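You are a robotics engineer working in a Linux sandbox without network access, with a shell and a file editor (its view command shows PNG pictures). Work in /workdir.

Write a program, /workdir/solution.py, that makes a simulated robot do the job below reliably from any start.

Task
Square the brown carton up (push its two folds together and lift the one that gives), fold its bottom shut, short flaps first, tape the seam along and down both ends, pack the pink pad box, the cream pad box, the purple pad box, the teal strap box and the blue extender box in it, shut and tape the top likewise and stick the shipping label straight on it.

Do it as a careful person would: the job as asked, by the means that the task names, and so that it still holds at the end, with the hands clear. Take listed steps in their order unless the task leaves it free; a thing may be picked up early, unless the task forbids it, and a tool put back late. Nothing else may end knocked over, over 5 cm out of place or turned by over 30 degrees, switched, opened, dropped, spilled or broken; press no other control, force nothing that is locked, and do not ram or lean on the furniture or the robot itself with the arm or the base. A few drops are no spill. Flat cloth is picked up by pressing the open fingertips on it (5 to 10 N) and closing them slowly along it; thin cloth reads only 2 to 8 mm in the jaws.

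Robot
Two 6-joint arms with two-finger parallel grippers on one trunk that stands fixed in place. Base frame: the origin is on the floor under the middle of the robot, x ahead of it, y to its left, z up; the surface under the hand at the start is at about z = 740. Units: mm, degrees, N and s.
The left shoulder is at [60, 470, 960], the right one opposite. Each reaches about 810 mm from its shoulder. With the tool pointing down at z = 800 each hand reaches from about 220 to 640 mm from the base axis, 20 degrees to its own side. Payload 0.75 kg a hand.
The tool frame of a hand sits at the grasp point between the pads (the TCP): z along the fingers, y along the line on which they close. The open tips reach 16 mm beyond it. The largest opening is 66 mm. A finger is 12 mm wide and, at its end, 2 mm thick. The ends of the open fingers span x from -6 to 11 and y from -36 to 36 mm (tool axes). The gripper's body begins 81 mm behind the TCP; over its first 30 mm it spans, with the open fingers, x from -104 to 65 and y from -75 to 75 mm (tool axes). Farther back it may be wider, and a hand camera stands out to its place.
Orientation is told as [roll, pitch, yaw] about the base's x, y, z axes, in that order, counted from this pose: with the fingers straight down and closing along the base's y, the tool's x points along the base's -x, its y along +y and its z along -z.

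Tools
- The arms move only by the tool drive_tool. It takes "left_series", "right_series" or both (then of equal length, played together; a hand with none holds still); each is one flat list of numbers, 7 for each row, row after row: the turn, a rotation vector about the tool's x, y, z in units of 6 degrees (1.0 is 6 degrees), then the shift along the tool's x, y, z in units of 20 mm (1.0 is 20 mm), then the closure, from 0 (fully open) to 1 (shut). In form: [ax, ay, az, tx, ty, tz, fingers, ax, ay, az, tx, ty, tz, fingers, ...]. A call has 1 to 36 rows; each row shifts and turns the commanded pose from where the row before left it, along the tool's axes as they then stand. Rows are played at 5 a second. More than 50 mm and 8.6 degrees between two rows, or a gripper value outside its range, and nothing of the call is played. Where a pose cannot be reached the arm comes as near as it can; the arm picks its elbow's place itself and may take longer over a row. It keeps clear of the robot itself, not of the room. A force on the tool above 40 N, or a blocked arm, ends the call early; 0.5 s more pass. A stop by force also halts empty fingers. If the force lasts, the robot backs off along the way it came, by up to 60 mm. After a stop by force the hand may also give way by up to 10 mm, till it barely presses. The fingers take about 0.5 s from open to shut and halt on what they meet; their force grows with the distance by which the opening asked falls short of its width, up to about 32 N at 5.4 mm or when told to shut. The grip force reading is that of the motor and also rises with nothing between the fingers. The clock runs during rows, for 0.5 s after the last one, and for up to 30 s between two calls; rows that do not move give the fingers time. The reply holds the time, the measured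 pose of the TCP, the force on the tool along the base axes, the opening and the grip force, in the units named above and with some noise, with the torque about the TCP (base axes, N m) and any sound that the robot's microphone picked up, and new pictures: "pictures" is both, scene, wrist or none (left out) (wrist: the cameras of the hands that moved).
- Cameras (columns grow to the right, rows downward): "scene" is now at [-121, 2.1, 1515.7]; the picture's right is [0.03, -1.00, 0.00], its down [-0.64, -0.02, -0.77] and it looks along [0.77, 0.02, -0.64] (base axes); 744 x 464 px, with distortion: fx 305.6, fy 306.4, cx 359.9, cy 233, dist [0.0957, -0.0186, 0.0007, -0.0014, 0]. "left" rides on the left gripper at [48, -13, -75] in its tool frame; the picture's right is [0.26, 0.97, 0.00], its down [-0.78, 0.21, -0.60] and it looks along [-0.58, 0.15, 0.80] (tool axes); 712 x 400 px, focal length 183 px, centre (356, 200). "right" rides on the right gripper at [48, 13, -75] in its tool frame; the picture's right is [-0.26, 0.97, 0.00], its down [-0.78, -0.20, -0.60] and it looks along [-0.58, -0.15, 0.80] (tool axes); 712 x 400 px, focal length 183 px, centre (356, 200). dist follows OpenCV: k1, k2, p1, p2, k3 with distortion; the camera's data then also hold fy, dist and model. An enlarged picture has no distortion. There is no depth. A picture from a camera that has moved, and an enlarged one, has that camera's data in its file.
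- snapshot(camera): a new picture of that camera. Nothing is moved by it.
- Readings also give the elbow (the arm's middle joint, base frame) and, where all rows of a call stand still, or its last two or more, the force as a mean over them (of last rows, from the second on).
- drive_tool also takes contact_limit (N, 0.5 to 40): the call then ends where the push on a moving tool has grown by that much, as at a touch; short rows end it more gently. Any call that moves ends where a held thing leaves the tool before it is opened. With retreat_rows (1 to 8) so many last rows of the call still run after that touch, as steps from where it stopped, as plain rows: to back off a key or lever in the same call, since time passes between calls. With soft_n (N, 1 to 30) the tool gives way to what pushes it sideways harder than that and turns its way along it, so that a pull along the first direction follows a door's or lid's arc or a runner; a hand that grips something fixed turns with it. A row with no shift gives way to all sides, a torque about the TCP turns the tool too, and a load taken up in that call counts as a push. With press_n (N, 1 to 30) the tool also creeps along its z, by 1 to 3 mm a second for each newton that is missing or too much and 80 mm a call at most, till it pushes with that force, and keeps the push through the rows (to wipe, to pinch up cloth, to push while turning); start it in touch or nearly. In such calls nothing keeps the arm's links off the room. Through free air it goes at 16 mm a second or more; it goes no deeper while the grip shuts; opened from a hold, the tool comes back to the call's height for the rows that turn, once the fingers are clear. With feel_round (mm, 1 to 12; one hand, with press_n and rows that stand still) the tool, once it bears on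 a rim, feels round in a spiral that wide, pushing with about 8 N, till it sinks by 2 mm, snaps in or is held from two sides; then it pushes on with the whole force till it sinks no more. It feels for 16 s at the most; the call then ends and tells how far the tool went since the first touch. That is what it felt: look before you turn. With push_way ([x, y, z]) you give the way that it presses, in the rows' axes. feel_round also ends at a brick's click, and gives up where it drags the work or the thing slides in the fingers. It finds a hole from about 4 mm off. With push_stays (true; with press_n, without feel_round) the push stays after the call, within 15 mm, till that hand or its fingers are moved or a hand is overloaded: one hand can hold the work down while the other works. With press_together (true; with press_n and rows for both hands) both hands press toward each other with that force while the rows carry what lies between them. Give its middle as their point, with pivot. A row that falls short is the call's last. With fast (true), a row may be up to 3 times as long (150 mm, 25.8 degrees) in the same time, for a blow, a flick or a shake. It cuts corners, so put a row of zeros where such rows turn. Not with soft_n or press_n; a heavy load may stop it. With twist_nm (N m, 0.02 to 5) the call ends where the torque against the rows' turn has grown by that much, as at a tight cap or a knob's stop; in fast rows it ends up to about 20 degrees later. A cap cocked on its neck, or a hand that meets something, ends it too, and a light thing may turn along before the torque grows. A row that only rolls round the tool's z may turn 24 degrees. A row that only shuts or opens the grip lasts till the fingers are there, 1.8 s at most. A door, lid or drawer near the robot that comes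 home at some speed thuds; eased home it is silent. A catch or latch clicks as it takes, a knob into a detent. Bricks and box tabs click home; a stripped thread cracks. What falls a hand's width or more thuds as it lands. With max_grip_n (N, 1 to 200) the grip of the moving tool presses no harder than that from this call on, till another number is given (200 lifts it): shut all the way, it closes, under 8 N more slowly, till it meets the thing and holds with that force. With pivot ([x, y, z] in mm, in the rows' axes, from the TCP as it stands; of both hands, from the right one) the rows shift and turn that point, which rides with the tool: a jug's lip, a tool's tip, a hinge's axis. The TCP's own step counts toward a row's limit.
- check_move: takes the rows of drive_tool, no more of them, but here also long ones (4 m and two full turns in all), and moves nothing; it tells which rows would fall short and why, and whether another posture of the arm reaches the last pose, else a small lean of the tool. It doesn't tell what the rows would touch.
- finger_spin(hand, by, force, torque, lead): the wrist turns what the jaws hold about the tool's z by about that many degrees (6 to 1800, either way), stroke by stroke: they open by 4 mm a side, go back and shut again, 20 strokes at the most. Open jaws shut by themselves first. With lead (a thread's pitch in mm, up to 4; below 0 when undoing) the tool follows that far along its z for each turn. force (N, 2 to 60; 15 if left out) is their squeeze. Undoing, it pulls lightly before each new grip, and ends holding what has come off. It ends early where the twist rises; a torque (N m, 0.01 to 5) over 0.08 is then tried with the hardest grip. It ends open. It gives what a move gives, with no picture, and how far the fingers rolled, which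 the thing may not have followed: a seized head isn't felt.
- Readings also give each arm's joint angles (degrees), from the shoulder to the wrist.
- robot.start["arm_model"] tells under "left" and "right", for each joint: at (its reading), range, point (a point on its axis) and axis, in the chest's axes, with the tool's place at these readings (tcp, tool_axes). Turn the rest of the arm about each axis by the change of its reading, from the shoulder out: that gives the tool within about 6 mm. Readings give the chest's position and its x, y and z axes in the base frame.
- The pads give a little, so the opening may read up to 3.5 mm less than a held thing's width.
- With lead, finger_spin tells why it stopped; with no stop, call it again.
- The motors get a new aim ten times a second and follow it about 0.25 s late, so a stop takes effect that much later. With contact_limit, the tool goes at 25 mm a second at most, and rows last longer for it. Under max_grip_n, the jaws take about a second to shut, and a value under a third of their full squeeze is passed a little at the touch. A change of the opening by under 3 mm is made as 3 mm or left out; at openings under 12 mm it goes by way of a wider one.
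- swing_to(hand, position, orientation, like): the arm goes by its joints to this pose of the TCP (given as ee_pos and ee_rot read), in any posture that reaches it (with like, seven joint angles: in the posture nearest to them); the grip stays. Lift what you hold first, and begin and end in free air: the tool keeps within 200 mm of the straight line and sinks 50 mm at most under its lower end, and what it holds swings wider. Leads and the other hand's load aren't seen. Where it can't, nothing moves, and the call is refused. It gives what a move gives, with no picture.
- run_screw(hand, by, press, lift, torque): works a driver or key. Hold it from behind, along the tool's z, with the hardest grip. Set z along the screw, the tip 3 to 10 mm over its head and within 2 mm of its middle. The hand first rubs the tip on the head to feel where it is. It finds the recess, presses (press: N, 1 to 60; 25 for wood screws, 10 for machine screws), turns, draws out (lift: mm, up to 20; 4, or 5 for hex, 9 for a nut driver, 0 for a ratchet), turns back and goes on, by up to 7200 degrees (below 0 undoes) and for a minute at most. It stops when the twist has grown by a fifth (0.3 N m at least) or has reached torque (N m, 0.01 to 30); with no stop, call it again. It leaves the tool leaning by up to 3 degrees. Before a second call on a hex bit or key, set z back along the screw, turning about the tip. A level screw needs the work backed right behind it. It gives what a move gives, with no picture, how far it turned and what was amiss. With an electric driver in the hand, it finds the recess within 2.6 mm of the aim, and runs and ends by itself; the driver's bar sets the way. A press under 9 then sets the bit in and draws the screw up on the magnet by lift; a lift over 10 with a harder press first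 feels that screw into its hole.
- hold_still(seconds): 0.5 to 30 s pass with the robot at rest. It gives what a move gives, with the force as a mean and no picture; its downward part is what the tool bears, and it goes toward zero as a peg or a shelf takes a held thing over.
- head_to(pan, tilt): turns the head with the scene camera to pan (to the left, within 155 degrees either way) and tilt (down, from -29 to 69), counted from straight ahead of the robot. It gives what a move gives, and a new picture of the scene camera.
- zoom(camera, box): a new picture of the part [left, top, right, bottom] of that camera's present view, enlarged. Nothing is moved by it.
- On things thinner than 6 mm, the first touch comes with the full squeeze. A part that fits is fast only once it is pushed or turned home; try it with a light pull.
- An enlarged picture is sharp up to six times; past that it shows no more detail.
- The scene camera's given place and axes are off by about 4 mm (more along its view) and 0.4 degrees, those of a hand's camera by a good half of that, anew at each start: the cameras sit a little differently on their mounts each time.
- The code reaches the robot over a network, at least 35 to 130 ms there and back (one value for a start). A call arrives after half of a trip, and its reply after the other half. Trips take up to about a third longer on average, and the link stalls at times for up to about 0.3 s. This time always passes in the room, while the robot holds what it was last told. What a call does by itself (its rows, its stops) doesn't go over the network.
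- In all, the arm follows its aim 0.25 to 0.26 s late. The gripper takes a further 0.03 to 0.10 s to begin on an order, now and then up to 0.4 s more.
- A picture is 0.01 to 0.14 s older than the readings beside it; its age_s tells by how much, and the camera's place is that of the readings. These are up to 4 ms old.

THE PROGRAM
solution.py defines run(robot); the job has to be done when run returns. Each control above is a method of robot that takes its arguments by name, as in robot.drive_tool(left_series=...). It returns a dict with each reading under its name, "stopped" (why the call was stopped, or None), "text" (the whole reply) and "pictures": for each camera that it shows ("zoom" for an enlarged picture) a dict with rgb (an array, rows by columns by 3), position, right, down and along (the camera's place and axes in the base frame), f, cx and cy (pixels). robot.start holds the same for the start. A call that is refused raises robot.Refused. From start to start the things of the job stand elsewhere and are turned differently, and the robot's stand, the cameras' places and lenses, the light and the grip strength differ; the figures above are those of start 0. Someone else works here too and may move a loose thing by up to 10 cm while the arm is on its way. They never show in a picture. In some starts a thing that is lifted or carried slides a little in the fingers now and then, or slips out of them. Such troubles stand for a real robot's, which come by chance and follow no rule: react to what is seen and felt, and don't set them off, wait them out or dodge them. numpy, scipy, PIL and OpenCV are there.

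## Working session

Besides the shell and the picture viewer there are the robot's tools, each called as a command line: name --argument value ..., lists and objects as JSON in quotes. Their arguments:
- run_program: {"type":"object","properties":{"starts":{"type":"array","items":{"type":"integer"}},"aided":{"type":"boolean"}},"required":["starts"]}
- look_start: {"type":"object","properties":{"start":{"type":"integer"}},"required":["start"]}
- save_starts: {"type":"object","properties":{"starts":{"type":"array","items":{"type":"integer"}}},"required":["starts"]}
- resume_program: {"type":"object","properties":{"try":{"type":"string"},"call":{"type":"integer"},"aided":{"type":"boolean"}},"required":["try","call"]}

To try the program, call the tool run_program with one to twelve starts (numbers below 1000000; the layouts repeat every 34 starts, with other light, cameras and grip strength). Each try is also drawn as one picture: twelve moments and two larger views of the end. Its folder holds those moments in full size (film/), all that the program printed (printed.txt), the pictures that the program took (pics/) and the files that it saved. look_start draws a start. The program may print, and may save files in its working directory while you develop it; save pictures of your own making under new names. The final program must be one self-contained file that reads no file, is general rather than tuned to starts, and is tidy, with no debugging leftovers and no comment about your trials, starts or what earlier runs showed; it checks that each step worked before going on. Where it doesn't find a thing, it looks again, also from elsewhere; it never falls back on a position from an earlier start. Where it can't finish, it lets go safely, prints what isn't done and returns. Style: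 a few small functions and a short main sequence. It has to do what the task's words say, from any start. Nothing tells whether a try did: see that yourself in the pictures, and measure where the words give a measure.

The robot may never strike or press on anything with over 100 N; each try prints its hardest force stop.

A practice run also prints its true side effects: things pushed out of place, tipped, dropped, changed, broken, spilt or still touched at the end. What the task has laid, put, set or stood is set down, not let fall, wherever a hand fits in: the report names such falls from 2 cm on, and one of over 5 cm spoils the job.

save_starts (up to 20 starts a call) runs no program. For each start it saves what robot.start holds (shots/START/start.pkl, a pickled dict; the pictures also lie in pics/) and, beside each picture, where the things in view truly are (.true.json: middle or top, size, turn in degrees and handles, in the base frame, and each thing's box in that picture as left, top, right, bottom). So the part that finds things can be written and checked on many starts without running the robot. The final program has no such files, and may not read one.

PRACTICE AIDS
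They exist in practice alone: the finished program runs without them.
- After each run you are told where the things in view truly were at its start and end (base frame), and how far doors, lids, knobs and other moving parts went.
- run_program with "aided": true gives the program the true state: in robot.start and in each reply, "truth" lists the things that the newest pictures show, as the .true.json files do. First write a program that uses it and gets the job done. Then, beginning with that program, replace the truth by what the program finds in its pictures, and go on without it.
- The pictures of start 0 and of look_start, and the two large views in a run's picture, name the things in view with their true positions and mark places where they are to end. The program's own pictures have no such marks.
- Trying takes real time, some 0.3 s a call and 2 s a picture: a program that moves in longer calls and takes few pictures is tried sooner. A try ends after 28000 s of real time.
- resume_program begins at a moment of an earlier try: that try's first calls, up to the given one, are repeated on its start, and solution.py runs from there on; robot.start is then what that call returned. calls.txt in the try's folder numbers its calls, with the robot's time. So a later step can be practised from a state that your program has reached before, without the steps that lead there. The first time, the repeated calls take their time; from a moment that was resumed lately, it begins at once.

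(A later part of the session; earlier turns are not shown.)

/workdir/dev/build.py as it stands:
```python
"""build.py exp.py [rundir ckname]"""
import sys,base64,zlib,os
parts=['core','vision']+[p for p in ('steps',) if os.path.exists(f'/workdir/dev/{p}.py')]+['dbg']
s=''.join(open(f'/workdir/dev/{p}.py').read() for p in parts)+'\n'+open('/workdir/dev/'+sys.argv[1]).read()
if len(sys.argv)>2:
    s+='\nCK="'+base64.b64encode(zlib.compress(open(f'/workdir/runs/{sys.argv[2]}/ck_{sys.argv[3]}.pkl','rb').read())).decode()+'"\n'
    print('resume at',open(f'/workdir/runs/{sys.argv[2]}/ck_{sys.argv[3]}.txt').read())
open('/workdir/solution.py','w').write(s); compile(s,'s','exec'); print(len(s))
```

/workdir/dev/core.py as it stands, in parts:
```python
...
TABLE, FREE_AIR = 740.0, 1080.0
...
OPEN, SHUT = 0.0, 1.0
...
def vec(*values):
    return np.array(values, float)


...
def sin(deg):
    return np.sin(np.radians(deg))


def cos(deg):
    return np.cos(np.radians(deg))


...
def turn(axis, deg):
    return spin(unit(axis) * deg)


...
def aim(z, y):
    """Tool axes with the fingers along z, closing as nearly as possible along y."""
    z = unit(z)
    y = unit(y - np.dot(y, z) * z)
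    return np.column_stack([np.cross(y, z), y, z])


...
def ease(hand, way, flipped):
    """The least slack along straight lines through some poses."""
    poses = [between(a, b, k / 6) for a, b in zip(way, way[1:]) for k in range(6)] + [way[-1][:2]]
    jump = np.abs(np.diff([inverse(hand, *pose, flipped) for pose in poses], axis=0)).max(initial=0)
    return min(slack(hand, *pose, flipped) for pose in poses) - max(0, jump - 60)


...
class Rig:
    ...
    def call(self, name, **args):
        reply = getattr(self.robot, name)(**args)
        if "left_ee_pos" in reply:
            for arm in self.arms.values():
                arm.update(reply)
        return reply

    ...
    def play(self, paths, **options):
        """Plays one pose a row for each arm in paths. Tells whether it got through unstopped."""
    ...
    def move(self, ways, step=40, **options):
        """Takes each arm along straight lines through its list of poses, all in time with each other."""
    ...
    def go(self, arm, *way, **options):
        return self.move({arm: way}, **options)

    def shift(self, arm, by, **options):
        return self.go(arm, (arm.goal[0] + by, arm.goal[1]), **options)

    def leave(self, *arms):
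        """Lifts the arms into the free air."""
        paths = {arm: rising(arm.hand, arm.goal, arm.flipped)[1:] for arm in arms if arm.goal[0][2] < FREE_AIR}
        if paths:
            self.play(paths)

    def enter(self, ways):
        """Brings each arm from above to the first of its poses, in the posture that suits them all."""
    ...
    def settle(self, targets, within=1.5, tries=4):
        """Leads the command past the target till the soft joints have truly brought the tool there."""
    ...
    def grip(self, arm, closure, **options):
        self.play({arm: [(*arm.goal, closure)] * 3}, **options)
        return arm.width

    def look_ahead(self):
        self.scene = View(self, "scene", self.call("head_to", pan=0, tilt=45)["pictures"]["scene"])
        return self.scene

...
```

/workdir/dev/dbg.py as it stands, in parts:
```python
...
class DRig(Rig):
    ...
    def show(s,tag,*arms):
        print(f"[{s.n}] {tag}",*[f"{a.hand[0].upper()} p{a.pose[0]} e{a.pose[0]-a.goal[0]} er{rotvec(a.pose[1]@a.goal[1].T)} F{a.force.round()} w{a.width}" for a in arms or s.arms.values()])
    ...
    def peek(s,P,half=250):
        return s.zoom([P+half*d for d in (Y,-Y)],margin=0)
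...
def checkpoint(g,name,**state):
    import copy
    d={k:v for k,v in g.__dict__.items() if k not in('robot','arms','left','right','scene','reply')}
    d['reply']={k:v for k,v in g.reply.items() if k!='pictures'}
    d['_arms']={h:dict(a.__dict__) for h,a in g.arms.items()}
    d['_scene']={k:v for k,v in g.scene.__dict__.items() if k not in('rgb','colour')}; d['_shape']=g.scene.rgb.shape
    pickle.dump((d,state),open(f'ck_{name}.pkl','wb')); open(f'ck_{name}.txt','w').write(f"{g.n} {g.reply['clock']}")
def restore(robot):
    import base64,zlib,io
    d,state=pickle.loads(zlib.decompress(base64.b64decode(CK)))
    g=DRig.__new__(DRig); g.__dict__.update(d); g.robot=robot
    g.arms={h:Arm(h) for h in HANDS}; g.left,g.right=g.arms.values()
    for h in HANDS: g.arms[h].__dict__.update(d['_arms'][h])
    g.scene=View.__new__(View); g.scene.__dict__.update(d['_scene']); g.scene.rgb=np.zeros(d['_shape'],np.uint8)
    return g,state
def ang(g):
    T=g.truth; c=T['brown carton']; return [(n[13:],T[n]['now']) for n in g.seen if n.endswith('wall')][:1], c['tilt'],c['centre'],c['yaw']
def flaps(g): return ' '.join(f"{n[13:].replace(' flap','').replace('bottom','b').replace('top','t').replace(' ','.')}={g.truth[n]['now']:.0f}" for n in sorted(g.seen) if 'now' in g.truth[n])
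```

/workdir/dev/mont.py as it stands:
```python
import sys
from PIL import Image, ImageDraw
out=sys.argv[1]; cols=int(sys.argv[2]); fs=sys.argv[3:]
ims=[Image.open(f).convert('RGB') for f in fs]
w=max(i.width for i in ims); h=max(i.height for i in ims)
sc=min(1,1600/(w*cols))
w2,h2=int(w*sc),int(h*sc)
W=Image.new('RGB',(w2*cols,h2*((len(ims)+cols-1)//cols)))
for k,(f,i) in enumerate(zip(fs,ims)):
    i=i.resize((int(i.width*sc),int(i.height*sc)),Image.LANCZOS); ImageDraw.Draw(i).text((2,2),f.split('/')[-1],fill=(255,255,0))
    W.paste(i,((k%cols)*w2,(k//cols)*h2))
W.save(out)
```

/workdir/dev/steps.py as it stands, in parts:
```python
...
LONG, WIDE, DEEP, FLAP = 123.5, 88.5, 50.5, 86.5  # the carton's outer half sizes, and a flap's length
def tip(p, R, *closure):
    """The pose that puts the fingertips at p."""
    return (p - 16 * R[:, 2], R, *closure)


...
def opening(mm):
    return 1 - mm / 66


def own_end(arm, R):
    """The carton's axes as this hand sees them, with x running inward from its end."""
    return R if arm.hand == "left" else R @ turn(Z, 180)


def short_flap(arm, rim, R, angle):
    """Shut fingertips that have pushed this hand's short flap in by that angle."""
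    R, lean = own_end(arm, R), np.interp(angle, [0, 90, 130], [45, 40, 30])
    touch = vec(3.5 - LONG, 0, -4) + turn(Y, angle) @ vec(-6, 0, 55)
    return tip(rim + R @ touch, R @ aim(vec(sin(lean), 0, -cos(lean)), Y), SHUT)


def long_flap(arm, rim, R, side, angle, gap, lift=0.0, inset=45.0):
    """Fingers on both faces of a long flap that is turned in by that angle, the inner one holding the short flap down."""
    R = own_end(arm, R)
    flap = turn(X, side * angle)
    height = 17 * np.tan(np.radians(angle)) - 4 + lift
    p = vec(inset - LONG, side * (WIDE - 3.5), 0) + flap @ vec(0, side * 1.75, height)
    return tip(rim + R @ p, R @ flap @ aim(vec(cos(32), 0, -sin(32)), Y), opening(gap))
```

resume_program --try "027_start6" --call 63 --aided true

```text
start 6: the program ran to its end; ended at 159 s after 25 calls; force stops 0; side effects: none; picture: runs/033_start6/film.png
truly, at the start (base frame, mm): brown carton middle [420.0, -65.0, 742.0], turned -90.0 degrees; pink pad box middle [493.0, 284.0, 767.0], turned 3.0 degrees; brown carton inside top [375.0, -65.0, 828.0], turned -90.0 degrees; cream pad box middle [348.0, 282.0, 767.0], turned -2.0 degrees; purple pad box middle [538.0, 198.0, 767.0], turned 1.0 degrees; teal strap box middle [415.0, 197.0, 764.0], turned 4.0 degrees; blue extender box middle [303.0, 196.0, 764.0], turned -3.0 degrees; shipping label middle [654.0, -275.0, 815.0], turned -90.0 degrees; goods board middle [423.0, 240.0, 744.0], turned -89.0 degrees; brown carton left bottom flap middle [330.0, -30.0, 749.0], turned to 0.0 degrees (shut 90.0, open 0.0); brown carton front bottom flap middle [326.0, -65.0, 742.0], turned to 0.0 degrees (shut 90.0, open 0.0); brown carton left wall middle [420.0, -30.0,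 749.0], turned to 2.0 degrees (shut 90.0, open 0.0); brown carton back bottom flap middle [326.0, -235.0, 752.0], turned to 0.0 degrees (shut 90.0, open 0.0); brown carton back wall middle [420.0, -235.0, 752.0], turned to 178.0 degrees (shut 90.0, open 0.0); brown carton left top flap middle [510.0, -30.0, 749.0], turned to 0.0 degrees (shut 90.0, open 0.0); brown carton front top flap middle [514.0, -65.0, 742.0], turned to 0.0 degrees (shut 90.0, open 0.0)
truly, at the end (base frame, mm): brown carton middle [314.0, -157.0, 876.0], turned -78.0 degrees; pink pad box middle [493.0, 284.0, 767.0], turned 3.0 degrees; brown carton inside top [399.0, -140.0, 921.0], turned -78.0 degrees; cream pad box middle [348.0, 282.0, 767.0], turned -2.0 degrees; purple pad box middle [538.0, 198.0, 767.0], turned 1.0 degrees; teal strap box middle [415.0, 197.0, 764.0], turned 4.0 degrees; blue extender box middle [303.0, 196.0, 764.0], turned -3.0 degrees; shipping label middle [654.0, -275.0, 815.0], turned -90.0 degrees; brown carton right bottom flap middle [415.0, -217.0, 928.0], turned to 83.7 degrees (shut 90.0, open 0.0); brown carton back bottom flap middle [468.0, -126.0, 967.0], turned to 22.4 degrees (shut 90.0, open 0.0); brown carton right wall middle [424.0, -259.0, 876.0], turned to 89.8 degrees (shut 90.0, open 0.0); brown carton front bottom flap middle [328.0, -154.0, 968.0], turned to 19.6 degrees (shut 90.0, open 0.0); brown carton left bottom flap middle [383.0, -63.0, 928.0], turned to 83.3 degrees (shut 90.0, open 0.0); brown carton left wall middle [375.0, -21.0, 876.0], turned to 89.8 degrees (shut 90.0, open 0.0); brown carton back wall middle [484.0, -123.0, 876.0], turned to 90.2 degrees (shut 90.0, open 0.0); brown carton right top flap middle [424.0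, -259.0, 787.0], turned to 0.0 degrees (shut 90.0, open 0.0)
truly, parts that move: brown carton left bottom flap turns from 90 (shut) to 0 (open) degrees: 0 at the start, 0 to 99 on the way, 83.3 at the end; brown carton front bottom flap turns from 90 (shut) to 0 (open) degrees: 0 at the start, -0.6 to 39.8 on the way, 19.6 at the end; brown carton left wall turns from 90 (shut) to 0 (open) degrees: 2 at the start, 2 to 92.1 on the way, 89.8 at the end; brown carton back bottom flap turns from 90 (shut) to 0 (open) degrees: 0 at the start, -1.2 to 44.7 on the way, 22.4 at the end; brown carton back wall turns from 90 (shut) to 0 (open) degrees: 178 at the start, 87.8 to 178 on the way, 90.2 at the end; brown carton left top flap turns from 90 (shut) to 0 (open) degrees: 0 at the start, 0 to 0 on the way, -0 at the end; brown carton front top flap turns from 90 (shut) to 0 (open) degrees: 0 at the start, 0 to 0 on the way, 0 at the end; brown carton right bottom flap turns from 90 (shut) to 0 (open) degrees: -0 at the start, -0 to 111.2 on the way, 83.7 at the end
1 [(-274, 0), (13, -8)]
-1 [(2, 2), (-292, 13)]
[70] short L p[373.7 -47.2 986.3] e[ 3.5 -1.2  1. ] er[ 0.1 -0.2 -0.1] F[ 12. -17.   1.] w0.0 R p[ 435.2 -251.9  981.8] e[ 1.4  2.  -3.5] er[-0.2 -0.3 -0. ] F[-0.  1. -7.] w0.0
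    back.b=-1 back.wall=92 front.b=-1 left.b=58 left.wall=88 right.b=65 right.t=0 right.wall=88 (90, [313.0, -167.0, 876.0], -73.0)
[73] over L p[293.4 -87.2 981.3] e[ 0.  -1.1  2.5] er[-0.3 -0.3  0.2] F[ 2. -2.  4.] w66.0 R p[ 512.8 -213.2  980.5] e[ 0.9 -0.5 -1. ] er[ 0.1  0.1 -0.1] F[2. 0. 5.] w66.0
    back.b=-1 back.wall=92 front.b=-1 left.b=58 left.wall=88 right.b=65 right.t=0 right.wall=88 (90, [313.0, -167.0, 876.0], -73.0)
[76] down L p[290.8 -89.1 936.4] e[-1.3 -1.8 10. ] er[-0.5 -0.6 -0.4] F[-0. -2.  4.] w8.1 R p[ 513.3 -212.1  932.9] e[1.4 0.6 6.4] er[ 0.9 -0.2  0.1] F[2. 1. 7.] w7.6
    back.b=-1 back.wall=92 front.b=-1 left.b=98 left.wall=88 right.b=107 right.t=0 right.wall=88 (90, [313.0, -167.0, 876.0], -73.0)
[78] 25 L p[301.8 -84.7 936.9] e[6.5 1.6 2.5] er[-0.2 -1.2  0.2] F[-6. 10.  4.] w9.9 R p[ 508.4 -212.   938.8] e[-0.4  1.7  4.3] er[ 0.2  0.8 -0.3] F[14.  3.  1.] w9.2
    back.b=14 back.wall=91 front.b=13 left.b=97 left.wall=89 right.b=98 right.t=0 right.wall=89 (90, [316.0, -165.0, 876.0], -75.0)
  ! 80 ['stopped in row 5 (left hand): the held thing left the tool; the commanded pose is now the measured one']
[80] 50 L p[308.6 -82.4 942.2] e[0. 0. 0.] er[0. 0. 0.] F[ 5. -5.  0.] w10.3 R p[ 504.4 -213.6  943.9] e[0. 0. 0.] er[0. 0. 0.] F[-9. -1.  1.] w9.0
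    back.b=25 back.wall=90 front.b=24 left.b=90 left.wall=90 right.b=90 right.t=0 right.wall=90 (90, [318.0, -164.0, 876.0], -76.0)
  ! 82 ['stopped in row 7 (right hand): the arm was blocked; the commanded pose is now the measured one']
[82] 70 L p[330.4 -71.3 948.5] e[0. 0. 0.] er[0. 0. 0.] F[-0.  4.  4.] w10.1 R p[ 477.6 -233.4  950. ] e[0. 0. 0.] er[0. 0. 0.] F[-3. -4.  4.] w11.5
    back.b=44 back.wall=88 front.b=40 left.b=89 left.wall=92 right.b=89 right.t=0 right.wall=92 (90, [314.0, -156.0, 876.0], -86.0)
[86] free L p[305.6 -11.4 984. ] e[-2.6 -2.2 10.9] er[-1.4 -0.4  0.3] F[  9. -13.  -4.] w29.7 R p[ 499.8 -289.4  983.7] e[ 3.9  1.4 10.6] er[ 0.5 -2.   0.3] F[-12.   1.   0.] w29.9
    back.b=22 back.wall=90 front.b=20 left.b=83 left.wall=90 right.b=84 right.t=0 right.wall=90 (90, [314.0, -157.0, 876.0], -78.0)
```

```bash
cd /workdir && python3 dev/mont.py view/a.png 2 $(ls runs/033_start6/pics/*zoom.png | tail -6)
```

```text
(no output)
```

View /workdir/view/a.png

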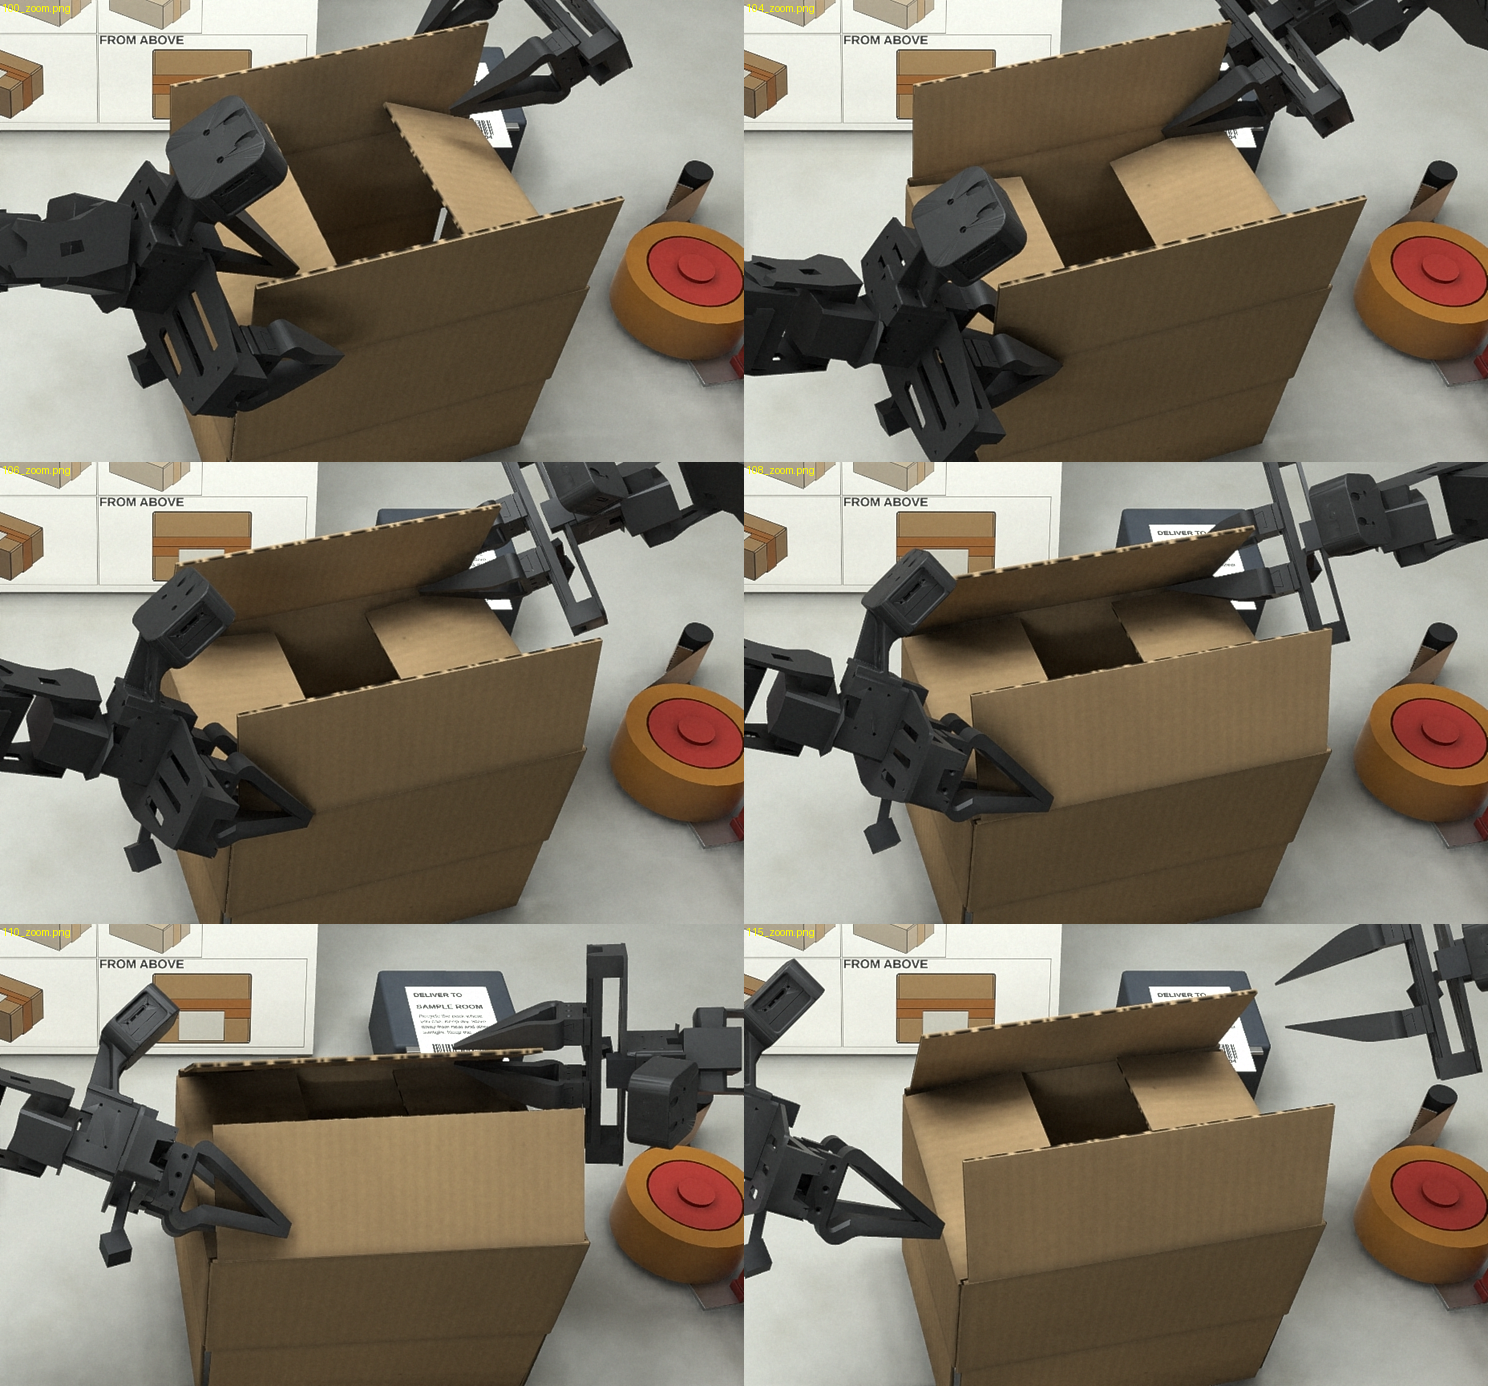

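```bash
cd /workdir && python3 - <<'E'
s=open('dev/steps.py').read()
i=s.index('def long_flap(')
s=s[:i]+'''def long_flap(arm, rim, R, angle, inset, height, tilt, *closure):
    """Fingertips on both faces of a long flap (the left hand's is the near one) that is turned in by angle."""
    R, flap = own_end(arm, R), turn(X, -angle)
    p = vec(inset - LONG, 3.5 - WIDE, 0) + flap @ vec(0, -1.75, height)
    return tip(rim + R @ p, R @ flap @ aim(vec(cos(tilt), 0, -sin(tilt)), Y), *closure)


def on_seam(arm, rim, R, inset, height, tilt=20.0):
    """Open fingers that lie nearly level on both sides of the seam."""
    R = own_end(arm, R)
    return tip(rim + R @ vec(inset - LONG, 0, height + 11.5), R @ aim(vec(cos(tilt), 0, -sin(tilt)), Y), OPEN)
'''
open('dev/steps.py','w').write(s)
E
cat > dev/e16.py <<'E'
def run(robot):
    g,st=restore(robot); L,Rt=g.left,g.right; arms=(L,Rt)
    rim=vec(402,-150,TABLE+137+50); R=turn(Z,-73); M=rim
    def st(t,pic=True):
        g.show(t); print('   ',flaps(g),ang(g)[1:])
        if pic: g.peek(M,250)
    S=lambda a,t: short_flap(a,rim,R,t)
    F=lambda a,*p: long_flap(a,rim,R,*p)
    low,high=(40,0,45),(28,55,20)
    ways={a:[S(a,t) for t in (-25,0,45,110)]+[F(a,0,40,110,45),F(a,0,*low),F(a,42,*low),F(a,42,*high),F(a,85,*high)] for a in arms}
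    print([(round(ease(a.hand,ways[a],False)),round(ease(a.hand,ways[a],True))) for a in arms])
    g.enter(ways); g.look_ahead()
    g.play({a:[S(a,t) for t in np.arange(-20,111,8)] for a in arms}); g.call('hold_still',seconds=6)
    g.move({a:[S(a,30),(S(a,30)[0]+70*Z,S(a,30)[1],OPEN),F(a,0,40,110,45),F(a,0,40,50,45)] for a in arms},step=20)
    g.play({a:[F(a,0,40,50,45,opening(16))]*3 for a in arms})
    g.move({a:[F(a,0,*low)] for a in arms},step=8)
    g.settle({a:F(a,0,*low)[:2] for a in arms}); st('down',0)
    g.play({a:[F(a,0,*low,SHUT)]*4 for a in arms})
    g.move({a:[F(a,t,*low) for t in np.linspace(0,42,11)] for a in arms}); st('42')
    g.call('hold_still',seconds=4)
    g.move({a:[F(a,t,*low) for t in (36,30,24)]+[F(a,24,*low,opening(16))]*3+[F(a,24,*high)] for a in arms},step=10); st('regrip')
    g.play({a:[F(a,24,*high,SHUT)]*4 for a in arms})
    g.move({a:[F(a,t,*high) for t in np.linspace(24,86,14)] for a in arms}); st('86')
    g.call('hold_still',seconds=8)
    g.move({a:[F(a,t,*high) for t in np.linspace(86,51,8)]+[F(a,51,*high,opening(20))]*3+[F(a,51,-25,55,20)] for a in arms},step=15); st('free')
    g.leave(*arms)
    checkpoint(g,'rolled',rim=rim,R=R)
    g.enter({L:[on_seam(L,rim,R,55,h) for h in (70,-8)]})
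    g.go(L,on_seam(L,rim,R,55,-10),step=8); st('pressed')
    checkpoint(g,'held',rim=rim,R=R)
E
python3 dev/build.py e16.py 027_start6 up
```

```text
resume at 63 111.5
37200
```

resume_program --try "027_start6" --call 63 --aided true

```text
start 6: the program ran to its end; ended at 179 s after 30 calls; force stops 0; side effects: order carton back bottom is still touched; order carton front bottom is still touched; picture: runs/034_start6/film.png
truly, at the start (base frame, mm): brown carton middle [420.0, -65.0, 742.0], turned -90.0 degrees; pink pad box middle [493.0, 284.0, 767.0], turned 3.0 degrees; brown carton inside top [375.0, -65.0, 828.0], turned -90.0 degrees; cream pad box middle [348.0, 282.0, 767.0], turned -2.0 degrees; purple pad box middle [538.0, 198.0, 767.0], turned 1.0 degrees; teal strap box middle [415.0, 197.0, 764.0], turned 4.0 degrees; blue extender box middle [303.0, 196.0, 764.0], turned -3.0 degrees; shipping label middle [654.0, -275.0, 815.0], turned -90.0 degrees; goods board middle [423.0, 240.0, 744.0], turned -89.0 degrees; brown carton left bottom flap middle [330.0, -30.0, 749.0], turned to 0.0 degrees (shut 90.0, open 0.0); brown carton front bottom flap middle [326.0, -65.0, 742.0], turned to 0.0 degrees (shut 90.0, open 0.0); brown carton left wall middle [420.0, -30.0, 749.0], turned to 2.0 degrees (shut 90.0, open 0.0); brown carton back bottom flap middle [326.0, -235.0, 752.0], turned to 0.0 degrees (shut 90.0, open 0.0); brown carton back wall middle [420.0, -235.0, 752.0], turned to 178.0 degrees (shut 90.0, open 0.0); brown carton left top flap middle [510.0, -30.0, 749.0], turned to 0.0 degrees (shut 90.0, open 0.0); brown carton front top flap middle [514.0, -65.0, 742.0], turned to 0.0 degrees (shut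 90.0, open 0.0)
truly, at the end (base frame, mm): brown carton middle [302.0, -145.0, 876.0], turned -81.0 degrees; pink pad box middle [493.0, 284.0, 767.0], turned 3.0 degrees; brown carton inside top [387.0, -132.0, 921.0], turned -81.0 degrees; cream pad box middle [348.0, 282.0, 767.0], turned -2.0 degrees; purple pad box middle [538.0, 198.0, 767.0], turned 1.0 degrees; teal strap box middle [415.0, 197.0, 764.0], turned 4.0 degrees; blue extender box middle [303.0, 196.0, 764.0], turned -3.0 degrees; shipping label middle [654.0, -275.0, 815.0], turned -90.0 degrees; brown carton left bottom flap middle [376.0, -54.0, 926.0], turned to 86.1 degrees (shut 90.0, open 0.0); brown carton back bottom flap middle [448.0, -123.0, 962.0], turned to 37.0 degrees (shut 90.0, open 0.0); brown carton front bottom flap middle [326.0, -142.0, 962.0], turned to 35.1 degrees (shut 90.0, open 0.0); brown carton left wall middle [369.0, -12.0, 876.0], turned to 90.0 degrees (shut 90.0, open 0.0); brown carton right bottom flap middle [399.0, -210.0, 926.0], turned to 86.0 degrees (shut 90.0, open 0.0); brown carton back wall middle [473.0, -119.0, 876.0], turned to 90.0 degrees (shut 90.0, open 0.0); brown carton right wall middle [406.0, -253.0, 876.0], turned to 90.0 degrees (shut 90.0, open 0.0); brown carton left top flap middle [369.0, -12.0, 786.0], turned to -0.0 degrees (shut 90.0, open 0.0)
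truly, parts that move: brown carton left bottom flap turns from 90 (shut) to 0 (open) degrees: 0 at the start, 0 to 101 on the way, 86.1 at the end; brown carton front bottom flap turns from 90 (shut) to 0 (open) degrees: 0 at the start, -0.4 to 36 on the way, 35.1 at the end; brown carton left wall turns from 90 (shut) to 0 (open) degrees: 2 at the start, 2 to 90 on the way, 90 at the end; brown carton back bottom flap turns from 90 (shut) to 0 (open) degrees: 0 at the start, -0.9 to 37.1 on the way, 37 at the end; brown carton back wall turns from 90 (shut) to 0 (open) degrees: 178 at the start, 90 to 178 on the way, 90 at the end; brown carton left top flap turns from 90 (shut) to 0 (open) degrees: 0 at the start, 0 to 0 on the way, -0 at the end; brown carton front top flap turns from 90 (shut) to 0 (open) degrees: 0 at the start, 0 to 0 on the way, 0 at the end; brown carton right bottom flap turns from 90 (shut) to 0 (open) degrees: -0 at the start, -0 to 110.6 on the way, 86 at the end
[(17, 3), (-294, 12)]
[76] down L p[290.7 -84.2 937.4] e[ 0.6 -3.2  6.3] er[-1.  -0.3 -0.3] F[  6. -17.   1.] w16.1 R p[ 512.4 -215.6  939.3] e[1.1 1.9 4.7] er[ 0.4 -0.3 -0. ] F[9. 3. 0.] w15.6
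    back.b=-1 back.wall=92 front.b=-0 left.b=98 left.wall=88 right.b=102 right.t=0 right.wall=88 (90, [313.0, -165.0, 876.0], -73.0)
[78] 42 L p[305.  -81.  937.7] e[6.  1.3 1.1] er[-0.2 -2.6 -0.4] F[-8. 12.  1.] w6.9 R p[ 503.6 -216.   939.2] e[-1.4  1.7  2.6] er[ 0.3  1.6 -0.2] F[10.  3.  2.] w7.1
    back.b=36 back.wall=90 front.b=34 left.b=98 left.wall=90 right.b=100 right.t=0 right.wall=90 (90, [316.0, -166.0, 877.0], -74.0)
[81] regrip L p[313.7 -62.2 979.9] e[ 3.3  0.2 -3.1] er[ 0.5 -0.3  0. ] F[  8. -15.  -4.] w15.6 R p[ 493.8 -239.   983.8] e[ 0.1 -1.4  0.9] er[-0.4 -0.5 -0.1] F[-13.  -1.   1.] w15.6
    back.b=16 back.wall=90 front.b=15 left.b=81 left.wall=90 right.b=81 right.t=0 right.wall=90 (90, [311.0, -145.0, 876.0], -81.0)
  ! 84 ['stopped in row 11 (left hand): the arm was blocked; the commanded pose is now the measured one']
[84] 86 L p[341.  -54.  979.3] e[0. 0. 0.] er[0. 0. 0.] F[ 8. -5. -0.] w15.6 R p[ 480.3 -257.3  978.3] e[0. 0. 0.] er[0. 0. 0.] F[-1. -1.  1.] w15.4
    back.b=18 back.wall=90 front.b=18 left.b=82 left.wall=90 right.b=82 right.t=0 right.wall=90 (90, [320.0, -138.0, 877.0], -89.0)
[87] free L p[313.   -7.4 981.9] e[-3.7 -2.4 15.5] er[-1.   2.1  0.7] F[  9. -12.  -6.] w20.2 R p[ 488.7 -294.3  978.7] e[ 1.5  0.7 12.2] er[-0.9 -3.7  0.5] F[-12.   2.   2.] w19.8
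    back.b=35 back.wall=90 front.b=28 left.b=86 left.t=-0 left.wall=90 right.b=86 right.wall=90 (90, [305.0, -140.0, 876.0], -81.0)
[92] pressed L p[ 383.6  -73.7 1012.5] e[ 6.  -3.6 78.6] er[-7.1 -3.9  0.5] F[-4.  8. 36.] w63.5 R p[ 434.4 -307.5 1100.5] e[-6.4  3.  10. ] er[-1.1 -3.4  0.7] F[ 8. -1. -1.] w19.8
    back.b=37 back.wall=90 front.b=35 left.b=86 left.t=-0 left.wall=90 right.b=86 right.wall=90 (90, [301.0, -145.0, 876.0], -81.0)
```

```bash
cd /workdir && python3 dev/mont.py view/a.png 2 $(ls runs/034_start6/pics/*zoom.png | tail -5); tail -32 runs/034_start6/calls.txt | cut -c1-150
```

```text
62 111.5 s drive_tool
63 111.5 s zoom
64 114.1 s swing_to
65 115.5 s swing_to
66 117.5 s drive_tool
67 118.5 s head_to
68 122.6 s drive_tool
69 129.2 s hold_still
70 133.2 s drive_tool
71 134.8 s drive_tool
72 136.8 s drive_tool
73 137.8 s drive_tool
74 138.8 s drive_tool
75 139.9 s drive_tool
76 140.9 s drive_tool
77 142.3 s drive_tool
78 145.1 s drive_tool
79 145.3 s zoom
80 149.9 s hold_still
81 153.1 s drive_tool
82 153.2 s zoom
83 154.8 s drive_tool
84 157.7 s drive_tool
85 157.7 s zoom
86 166.3 s hold_still
87 171.0 s drive_tool
88 171.1 s zoom
89 172.5 s drive_tool
90 173.9 s swing_to
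91 175.8 s drive_tool
92 178.4 s drive_tool
93 178.5 s zoom
```

View /workdir/view/a.png

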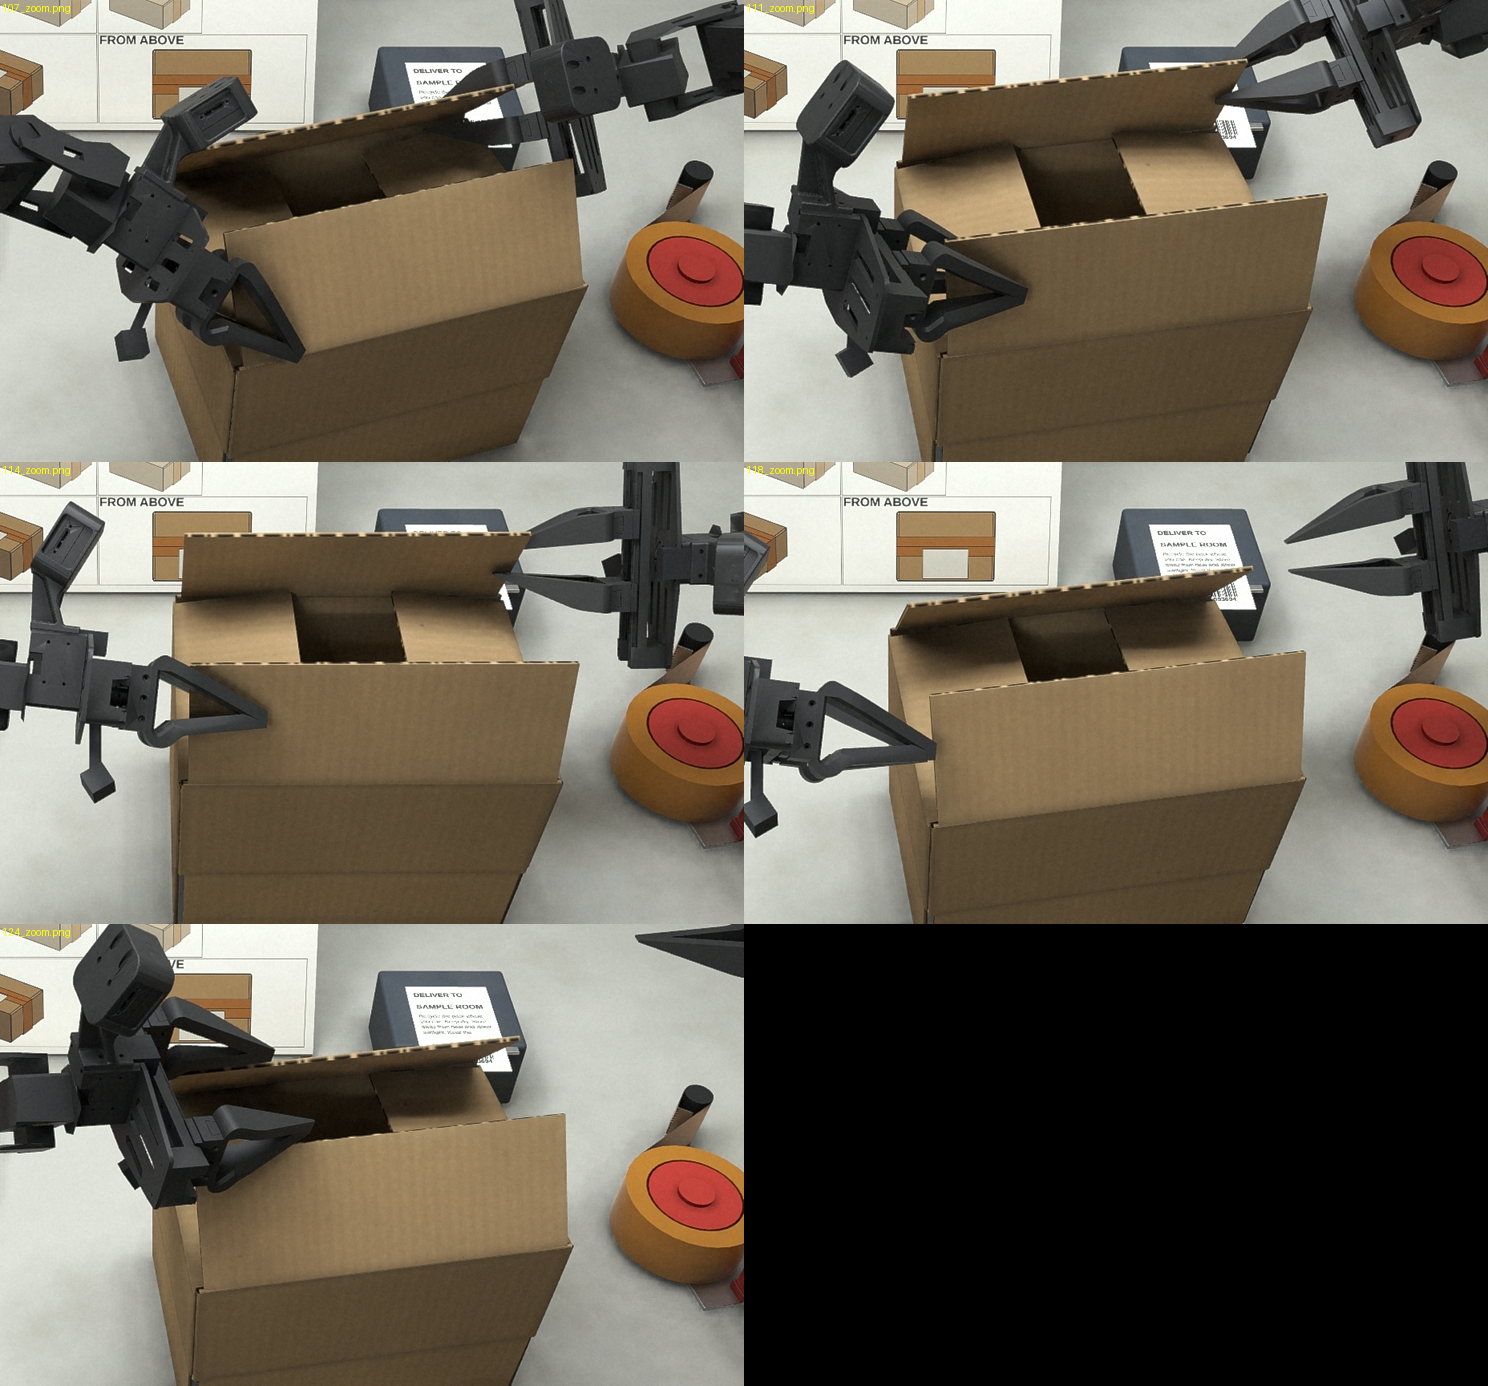

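```bash
cd /workdir
python3 - <<'E'
s=open('dev/steps.py').read()
s=s.replace("touch = vec(3.5 - LONG, 0, -4)","touch = vec(3.5 - LONG, 20 if arm.hand == 'left' else -20, -4)")
i=s.index('def on_seam(')
s=s[:i]+'''def far_flap(rim, R, angle, press=0.0):
    """The right hand's shut fingertips on the middle of the far flap, which they have pushed in by angle."""
    touch = vec(0, WIDE - 3.5, -press) + turn(X, angle) @ vec(0, 8, 58)
    return tip(rim + R @ touch, R @ aim(vec(-sin(40), 0, -cos(40)), -Y), SHUT)


def near_flap(rim, R, angle, press=0.0, inset=55.0):
    """The left hand's open fingers, nearly level. One has pushed the near flap in by angle; at 90 they span the seam."""
    touch = vec(inset - LONG, 36.5 - WIDE, 8 - press) + turn(X, -angle) @ vec(0, -3.5, 52)
    return tip(rim + R @ touch, R @ aim(vec(cos(22), 0, -sin(22)), Y), OPEN)
'''
open('dev/steps.py','w').write(s)
E
cat > dev/e16.py <<'E'
def run(robot):
    g,st=restore(robot); L,Rt=g.left,g.right; arms=(L,Rt)
    rim=vec(402,-150,TABLE+137+50); R=turn(Z,-73); M=rim
    def st(t,pic=True):
        g.show(t); print('   ',flaps(g),ang(g)[1:])
        if pic: g.peek(M,250)
    S=lambda a,t: short_flap(a,rim,R,t)
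    F=lambda *p: long_flap(L,rim,R,*p)
    low=(40,0,45)
    ways={a:[S(a,t) for t in (-25,0,45,110)] for a in arms}
    ways[L]+=[F(0,40,110,45),F(0,*low),F(50,*low)]+[near_flap(rim,R,t) for t in (0,90)]
    ways[Rt]+=[far_flap(rim,R,t) for t in (-20,45,90)]
    print([(round(ease(a.hand,ways[a],False)),round(ease(a.hand,ways[a],True))) for a in arms])
    g.enter(ways); g.look_ahead()
    g.play({a:[S(a,t) for t in np.arange(-20,105,8)] for a in arms}); g.call('hold_still',seconds=4)
    g.go(L,S(L,30),(S(L,30)[0]+70*Z,S(L,30)[1],OPEN),F(0,40,110,45),F(0,40,50,45),step=20)
    g.go(L,F(0,40,50,45,opening(16)),F(0,*low),step=8)
    g.settle({L:F(0,*low)[:2]}); st('down',0)
    g.grip(L,SHUT)
    g.go(L,*[F(t,*low) for t in np.linspace(0,50,11)]); st('50')
    over=far_flap(rim,R,-20)
    g.go(Rt,(Rt.goal[0]+130*Z,Rt.goal[1]),(over[0]+60*Z,over[1]),over,step=25)
    g.go(Rt,*[far_flap(rim,R,t) for t in np.arange(-15,46,6)]); st('far45',0)
    g.go(Rt,*[far_flap(rim,R,t) for t in np.arange(48,91,6)],far_flap(rim,R,90,18),step=6); st('far')
    g.go(L,F(40,*low),F(30,*low)); g.grip(L,opening(20))
    g.go(L,F(30,-25,30,45),near_flap(rim,R,0,0,-25),near_flap(rim,R,0),step=15); st('round')
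    g.go(L,*[near_flap(rim,R,t) for t in np.arange(0,91,6)],near_flap(rim,R,90,14),step=6); st('near')
    g.shift(Rt,60*Z); g.leave(Rt); st('held')
    checkpoint(g,'held',rim=rim,R=R)
E
python3 dev/build.py e16.py 027_start6 up
```

```text
resume at 63 111.5
37451
```

resume_program --try "027_start6" --call 63 --aided true

```text
start 6: the program ran to its end; ended at 168 s after 26 calls; force stops 0; side effects: order carton back bottom is still touched; order carton front bottom is still touched; picture: runs/035_start6/film.png
truly, at the start (base frame, mm): brown carton middle [420.0, -65.0, 742.0], turned -90.0 degrees; pink pad box middle [493.0, 284.0, 767.0], turned 3.0 degrees; brown carton inside top [375.0, -65.0, 828.0], turned -90.0 degrees; cream pad box middle [348.0, 282.0, 767.0], turned -2.0 degrees; purple pad box middle [538.0, 198.0, 767.0], turned 1.0 degrees; teal strap box middle [415.0, 197.0, 764.0], turned 4.0 degrees; blue extender box middle [303.0, 196.0, 764.0], turned -3.0 degrees; shipping label middle [654.0, -275.0, 815.0], turned -90.0 degrees; goods board middle [423.0, 240.0, 744.0], turned -89.0 degrees; brown carton left bottom flap middle [330.0, -30.0, 749.0], turned to 0.0 degrees (shut 90.0, open 0.0); brown carton front bottom flap middle [326.0, -65.0, 742.0], turned to 0.0 degrees (shut 90.0, open 0.0); brown carton left wall middle [420.0, -30.0, 749.0], turned to 2.0 degrees (shut 90.0, open 0.0); brown carton back bottom flap middle [326.0, -235.0, 752.0], turned to 0.0 degrees (shut 90.0, open 0.0); brown carton back wall middle [420.0, -235.0, 752.0], turned to 178.0 degrees (shut 90.0, open 0.0); brown carton left top flap middle [510.0, -30.0, 749.0], turned to 0.0 degrees (shut 90.0, open 0.0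); brown carton front top flap middle [514.0, -65.0, 742.0], turned to 0.0 degrees (shut 90.0, open 0.0)
truly, at the end (base frame, mm): brown carton middle [279.0, -161.0, 876.0], turned -83.0 degrees; pink pad box middle [493.0, 284.0, 767.0], turned 3.0 degrees; brown carton inside top [365.0, -151.0, 921.0], turned -83.0 degrees; cream pad box middle [348.0, 282.0, 767.0], turned -2.0 degrees; purple pad box middle [538.0, 198.0, 767.0], turned 1.0 degrees; teal strap box middle [415.0, 197.0, 764.0], turned 4.0 degrees; blue extender box middle [303.0, 196.0, 764.0], turned -3.0 degrees; shipping label middle [654.0, -275.0, 815.0], turned -90.0 degrees; brown carton left bottom flap middle [355.0, -75.0, 923.0], turned to 89.7 degrees (shut 90.0, open 0.0); brown carton left wall middle [351.0, -32.0, 876.0], turned to 88.6 degrees (shut 90.0, open 0.0); brown carton back bottom flap middle [409.0, -149.0, 927.0], turned to 89.9 degrees (shut 90.0, open 0.0); brown carton front bottom flap middle [322.0, -156.0, 927.0], turned to 89.9 degrees (shut 90.0, open 0.0); brown carton back wall middle [452.0, -144.0, 876.0], turned to 91.4 degrees (shut 90.0, open 0.0); brown carton right bottom flap middle [376.0, -231.0, 923.0], turned to 89.7 degrees (shut 90.0, open 0.0); brown carton left top flap middle [351.0, -32.0, 786.0], turned to -0.0 degrees (shut 90.0, open 0.0); brown carton front top flap middle [281.0, -161.0, 783.0], turned to 2.0 degrees (shut 90.0, open 0.0)
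truly, parts that move: brown carton left bottom flap turns from 90 (shut) to 0 (open) degrees: 0 at the start, 0 to 97.5 on the way, 89.7 at the end; brown carton front bottom flap turns from 90 (shut) to 0 (open) degrees: 0 at the start, -0.5 to 89.9 on the way, 89.9 at the end; brown carton left wall turns from 90 (shut) to 0 (open) degrees: 2 at the start, 2 to 92.2 on the way, 88.6 at the end; brown carton back bottom flap turns from 90 (shut) to 0 (open) degrees: 0 at the start, -12.8 to 90.2 on the way, 89.9 at the end; brown carton back wall turns from 90 (shut) to 0 (open) degrees: 178 at the start, 87.8 to 178 on the way, 91.4 at the end; brown carton left top flap turns from 90 (shut) to 0 (open) degrees: 0 at the start, 0 to 0 on the way, -0 at the end; brown carton front top flap turns from 90 (shut) to 0 (open) degrees: 0 at the start, 0 to 2 on the way, 2 at the end; brown carton right bottom flap turns from 90 (shut) to 0 (open) degrees: -0 at the start, -0 to 111.5 on the way, 89.7 at the end
[(8, 3), (30, 20)]
[73] down L p[291.6 -84.3 938.1] e[ 1.2 -3.2 10.5] er[-1.2 -0.8 -0.1] F[ 2. -5. 10.] w16.1 R p[ 451.  -216.3  945.8] e[ 8.1 -0.9 13.7] er[ 1.2 -1.5 -1. ] F[ 3. -4. 14.] w0.0
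    back.b=0 back.wall=92 front.b=-0 left.b=97 left.wall=88 right.b=90 right.t=0 right.wall=88 (90, [316.0, -165.0, 876.0], -72.0)
[75] 50 L p[295.4 -83.7 948.6] e[-4.8 -1.8 13. ] er[-1.5 -4.2 -2.5] F[-15.  17.  12.] w7.1 R p[ 450.4 -218.7  934.9] e[ 7.4 -3.3  2.8] er[ 0.   0.5 -2.5] F[ 4. -3.  5.] w0.0
    back.b=-13 back.wall=88 front.b=36 left.b=98 left.wall=92 right.b=112 right.t=0 right.wall=92 (94, [298.0, -172.0, 890.0], -76.0)
[78] far45 L p[291.2 -86.7 940.9] e[-9.  -4.8  5.3] er[-1.2 -2.1 -2.4] F[-8.  4.  4.] w5.8 R p[ 460.5 -150.4  986.7] e[ 8.  -5.1  0.7] er[-0.2 -1.  -0.3] F[22.  4.  2.] w0.0
    back.b=22 back.wall=88 front.b=45 front.t=0 left.b=94 left.t=-0 left.wall=92 right.b=89 right.wall=92 (91, [290.0, -177.0, 883.0], -80.0)
[79] far L p[289.7 -86.9 939.6] e[-10.5  -5.    4. ] er[-1.  -1.9 -2.5] F[-8.  4.  3.] w4.4 R p[ 438.5 -152.4  949.8] e[ 7.6 -0.5 20.5] er[ 2.  -2.1 -1.4] F[10. -0. 20.] w0.0
    back.b=90 back.t=1 back.wall=88 front.b=47 left.b=92 left.t=-0 left.wall=92 right.b=90 right.wall=92 (90, [285.0, -175.0, 878.0], -82.0)
[83] round L p[325.1 -87.2 995.3] e[ 0.5 -0.7  2.3] er[-0.5 -0.1  0.1] F[-5. 14.  2.] w65.5 R p[ 437.3 -151.7  949.5] e[ 6.5  0.2 20.2] er[ 2.2 -1.9 -1.3] F[ 3. -3. 20.] w0.0
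    back.b=90 back.t=2 back.wall=91 front.b=25 left.b=90 left.wall=89 right.b=90 right.t=0 right.wall=89 (90, [282.0, -161.0, 876.0], -83.0)
[85] near L p[379.  -73.3 944.7] e[ 1.4 -3.  14.2] er[-1.8 -0.5  0.1] F[ 0. -1. 10.] w65.5 R p[ 437.5 -151.6  949.4] e[ 6.7  0.3 20.1] er[ 2.3 -1.9 -1.3] F[ 3. -3. 18.] w0.0
    back.b=90 back.t=2 back.wall=91 front.b=90 left.b=90 left.t=-0 left.wall=89 right.b=90 right.wall=89 (90, [282.0, -161.0, 876.0], -83.0)
[88] held L p[379.1 -73.2 944.6] e[ 1.5 -2.9 14.1] er[-1.9 -0.8 -0.3] F[-1. -1. 10.] w65.5 R p[ 401.9 -174.5 1081.5] e[ 0.6  1.1 -1.1] er[-0.2  0.  -0.1] F[11.  6.  3.] w0.0
    back.b=90 back.t=0 back.wall=91 front.b=90 left.b=90 left.t=-0 left.wall=89 right.b=90 (90, [279.0, -161.0, 876.0], -83.0)
```

```bash
cd /workdir && python3 dev/mont.py view/a.png 2 $(ls runs/035_start6/pics/*zoom.png | tail -5) runs/035_start6/film/04*.png
```

```text
(no output)
```

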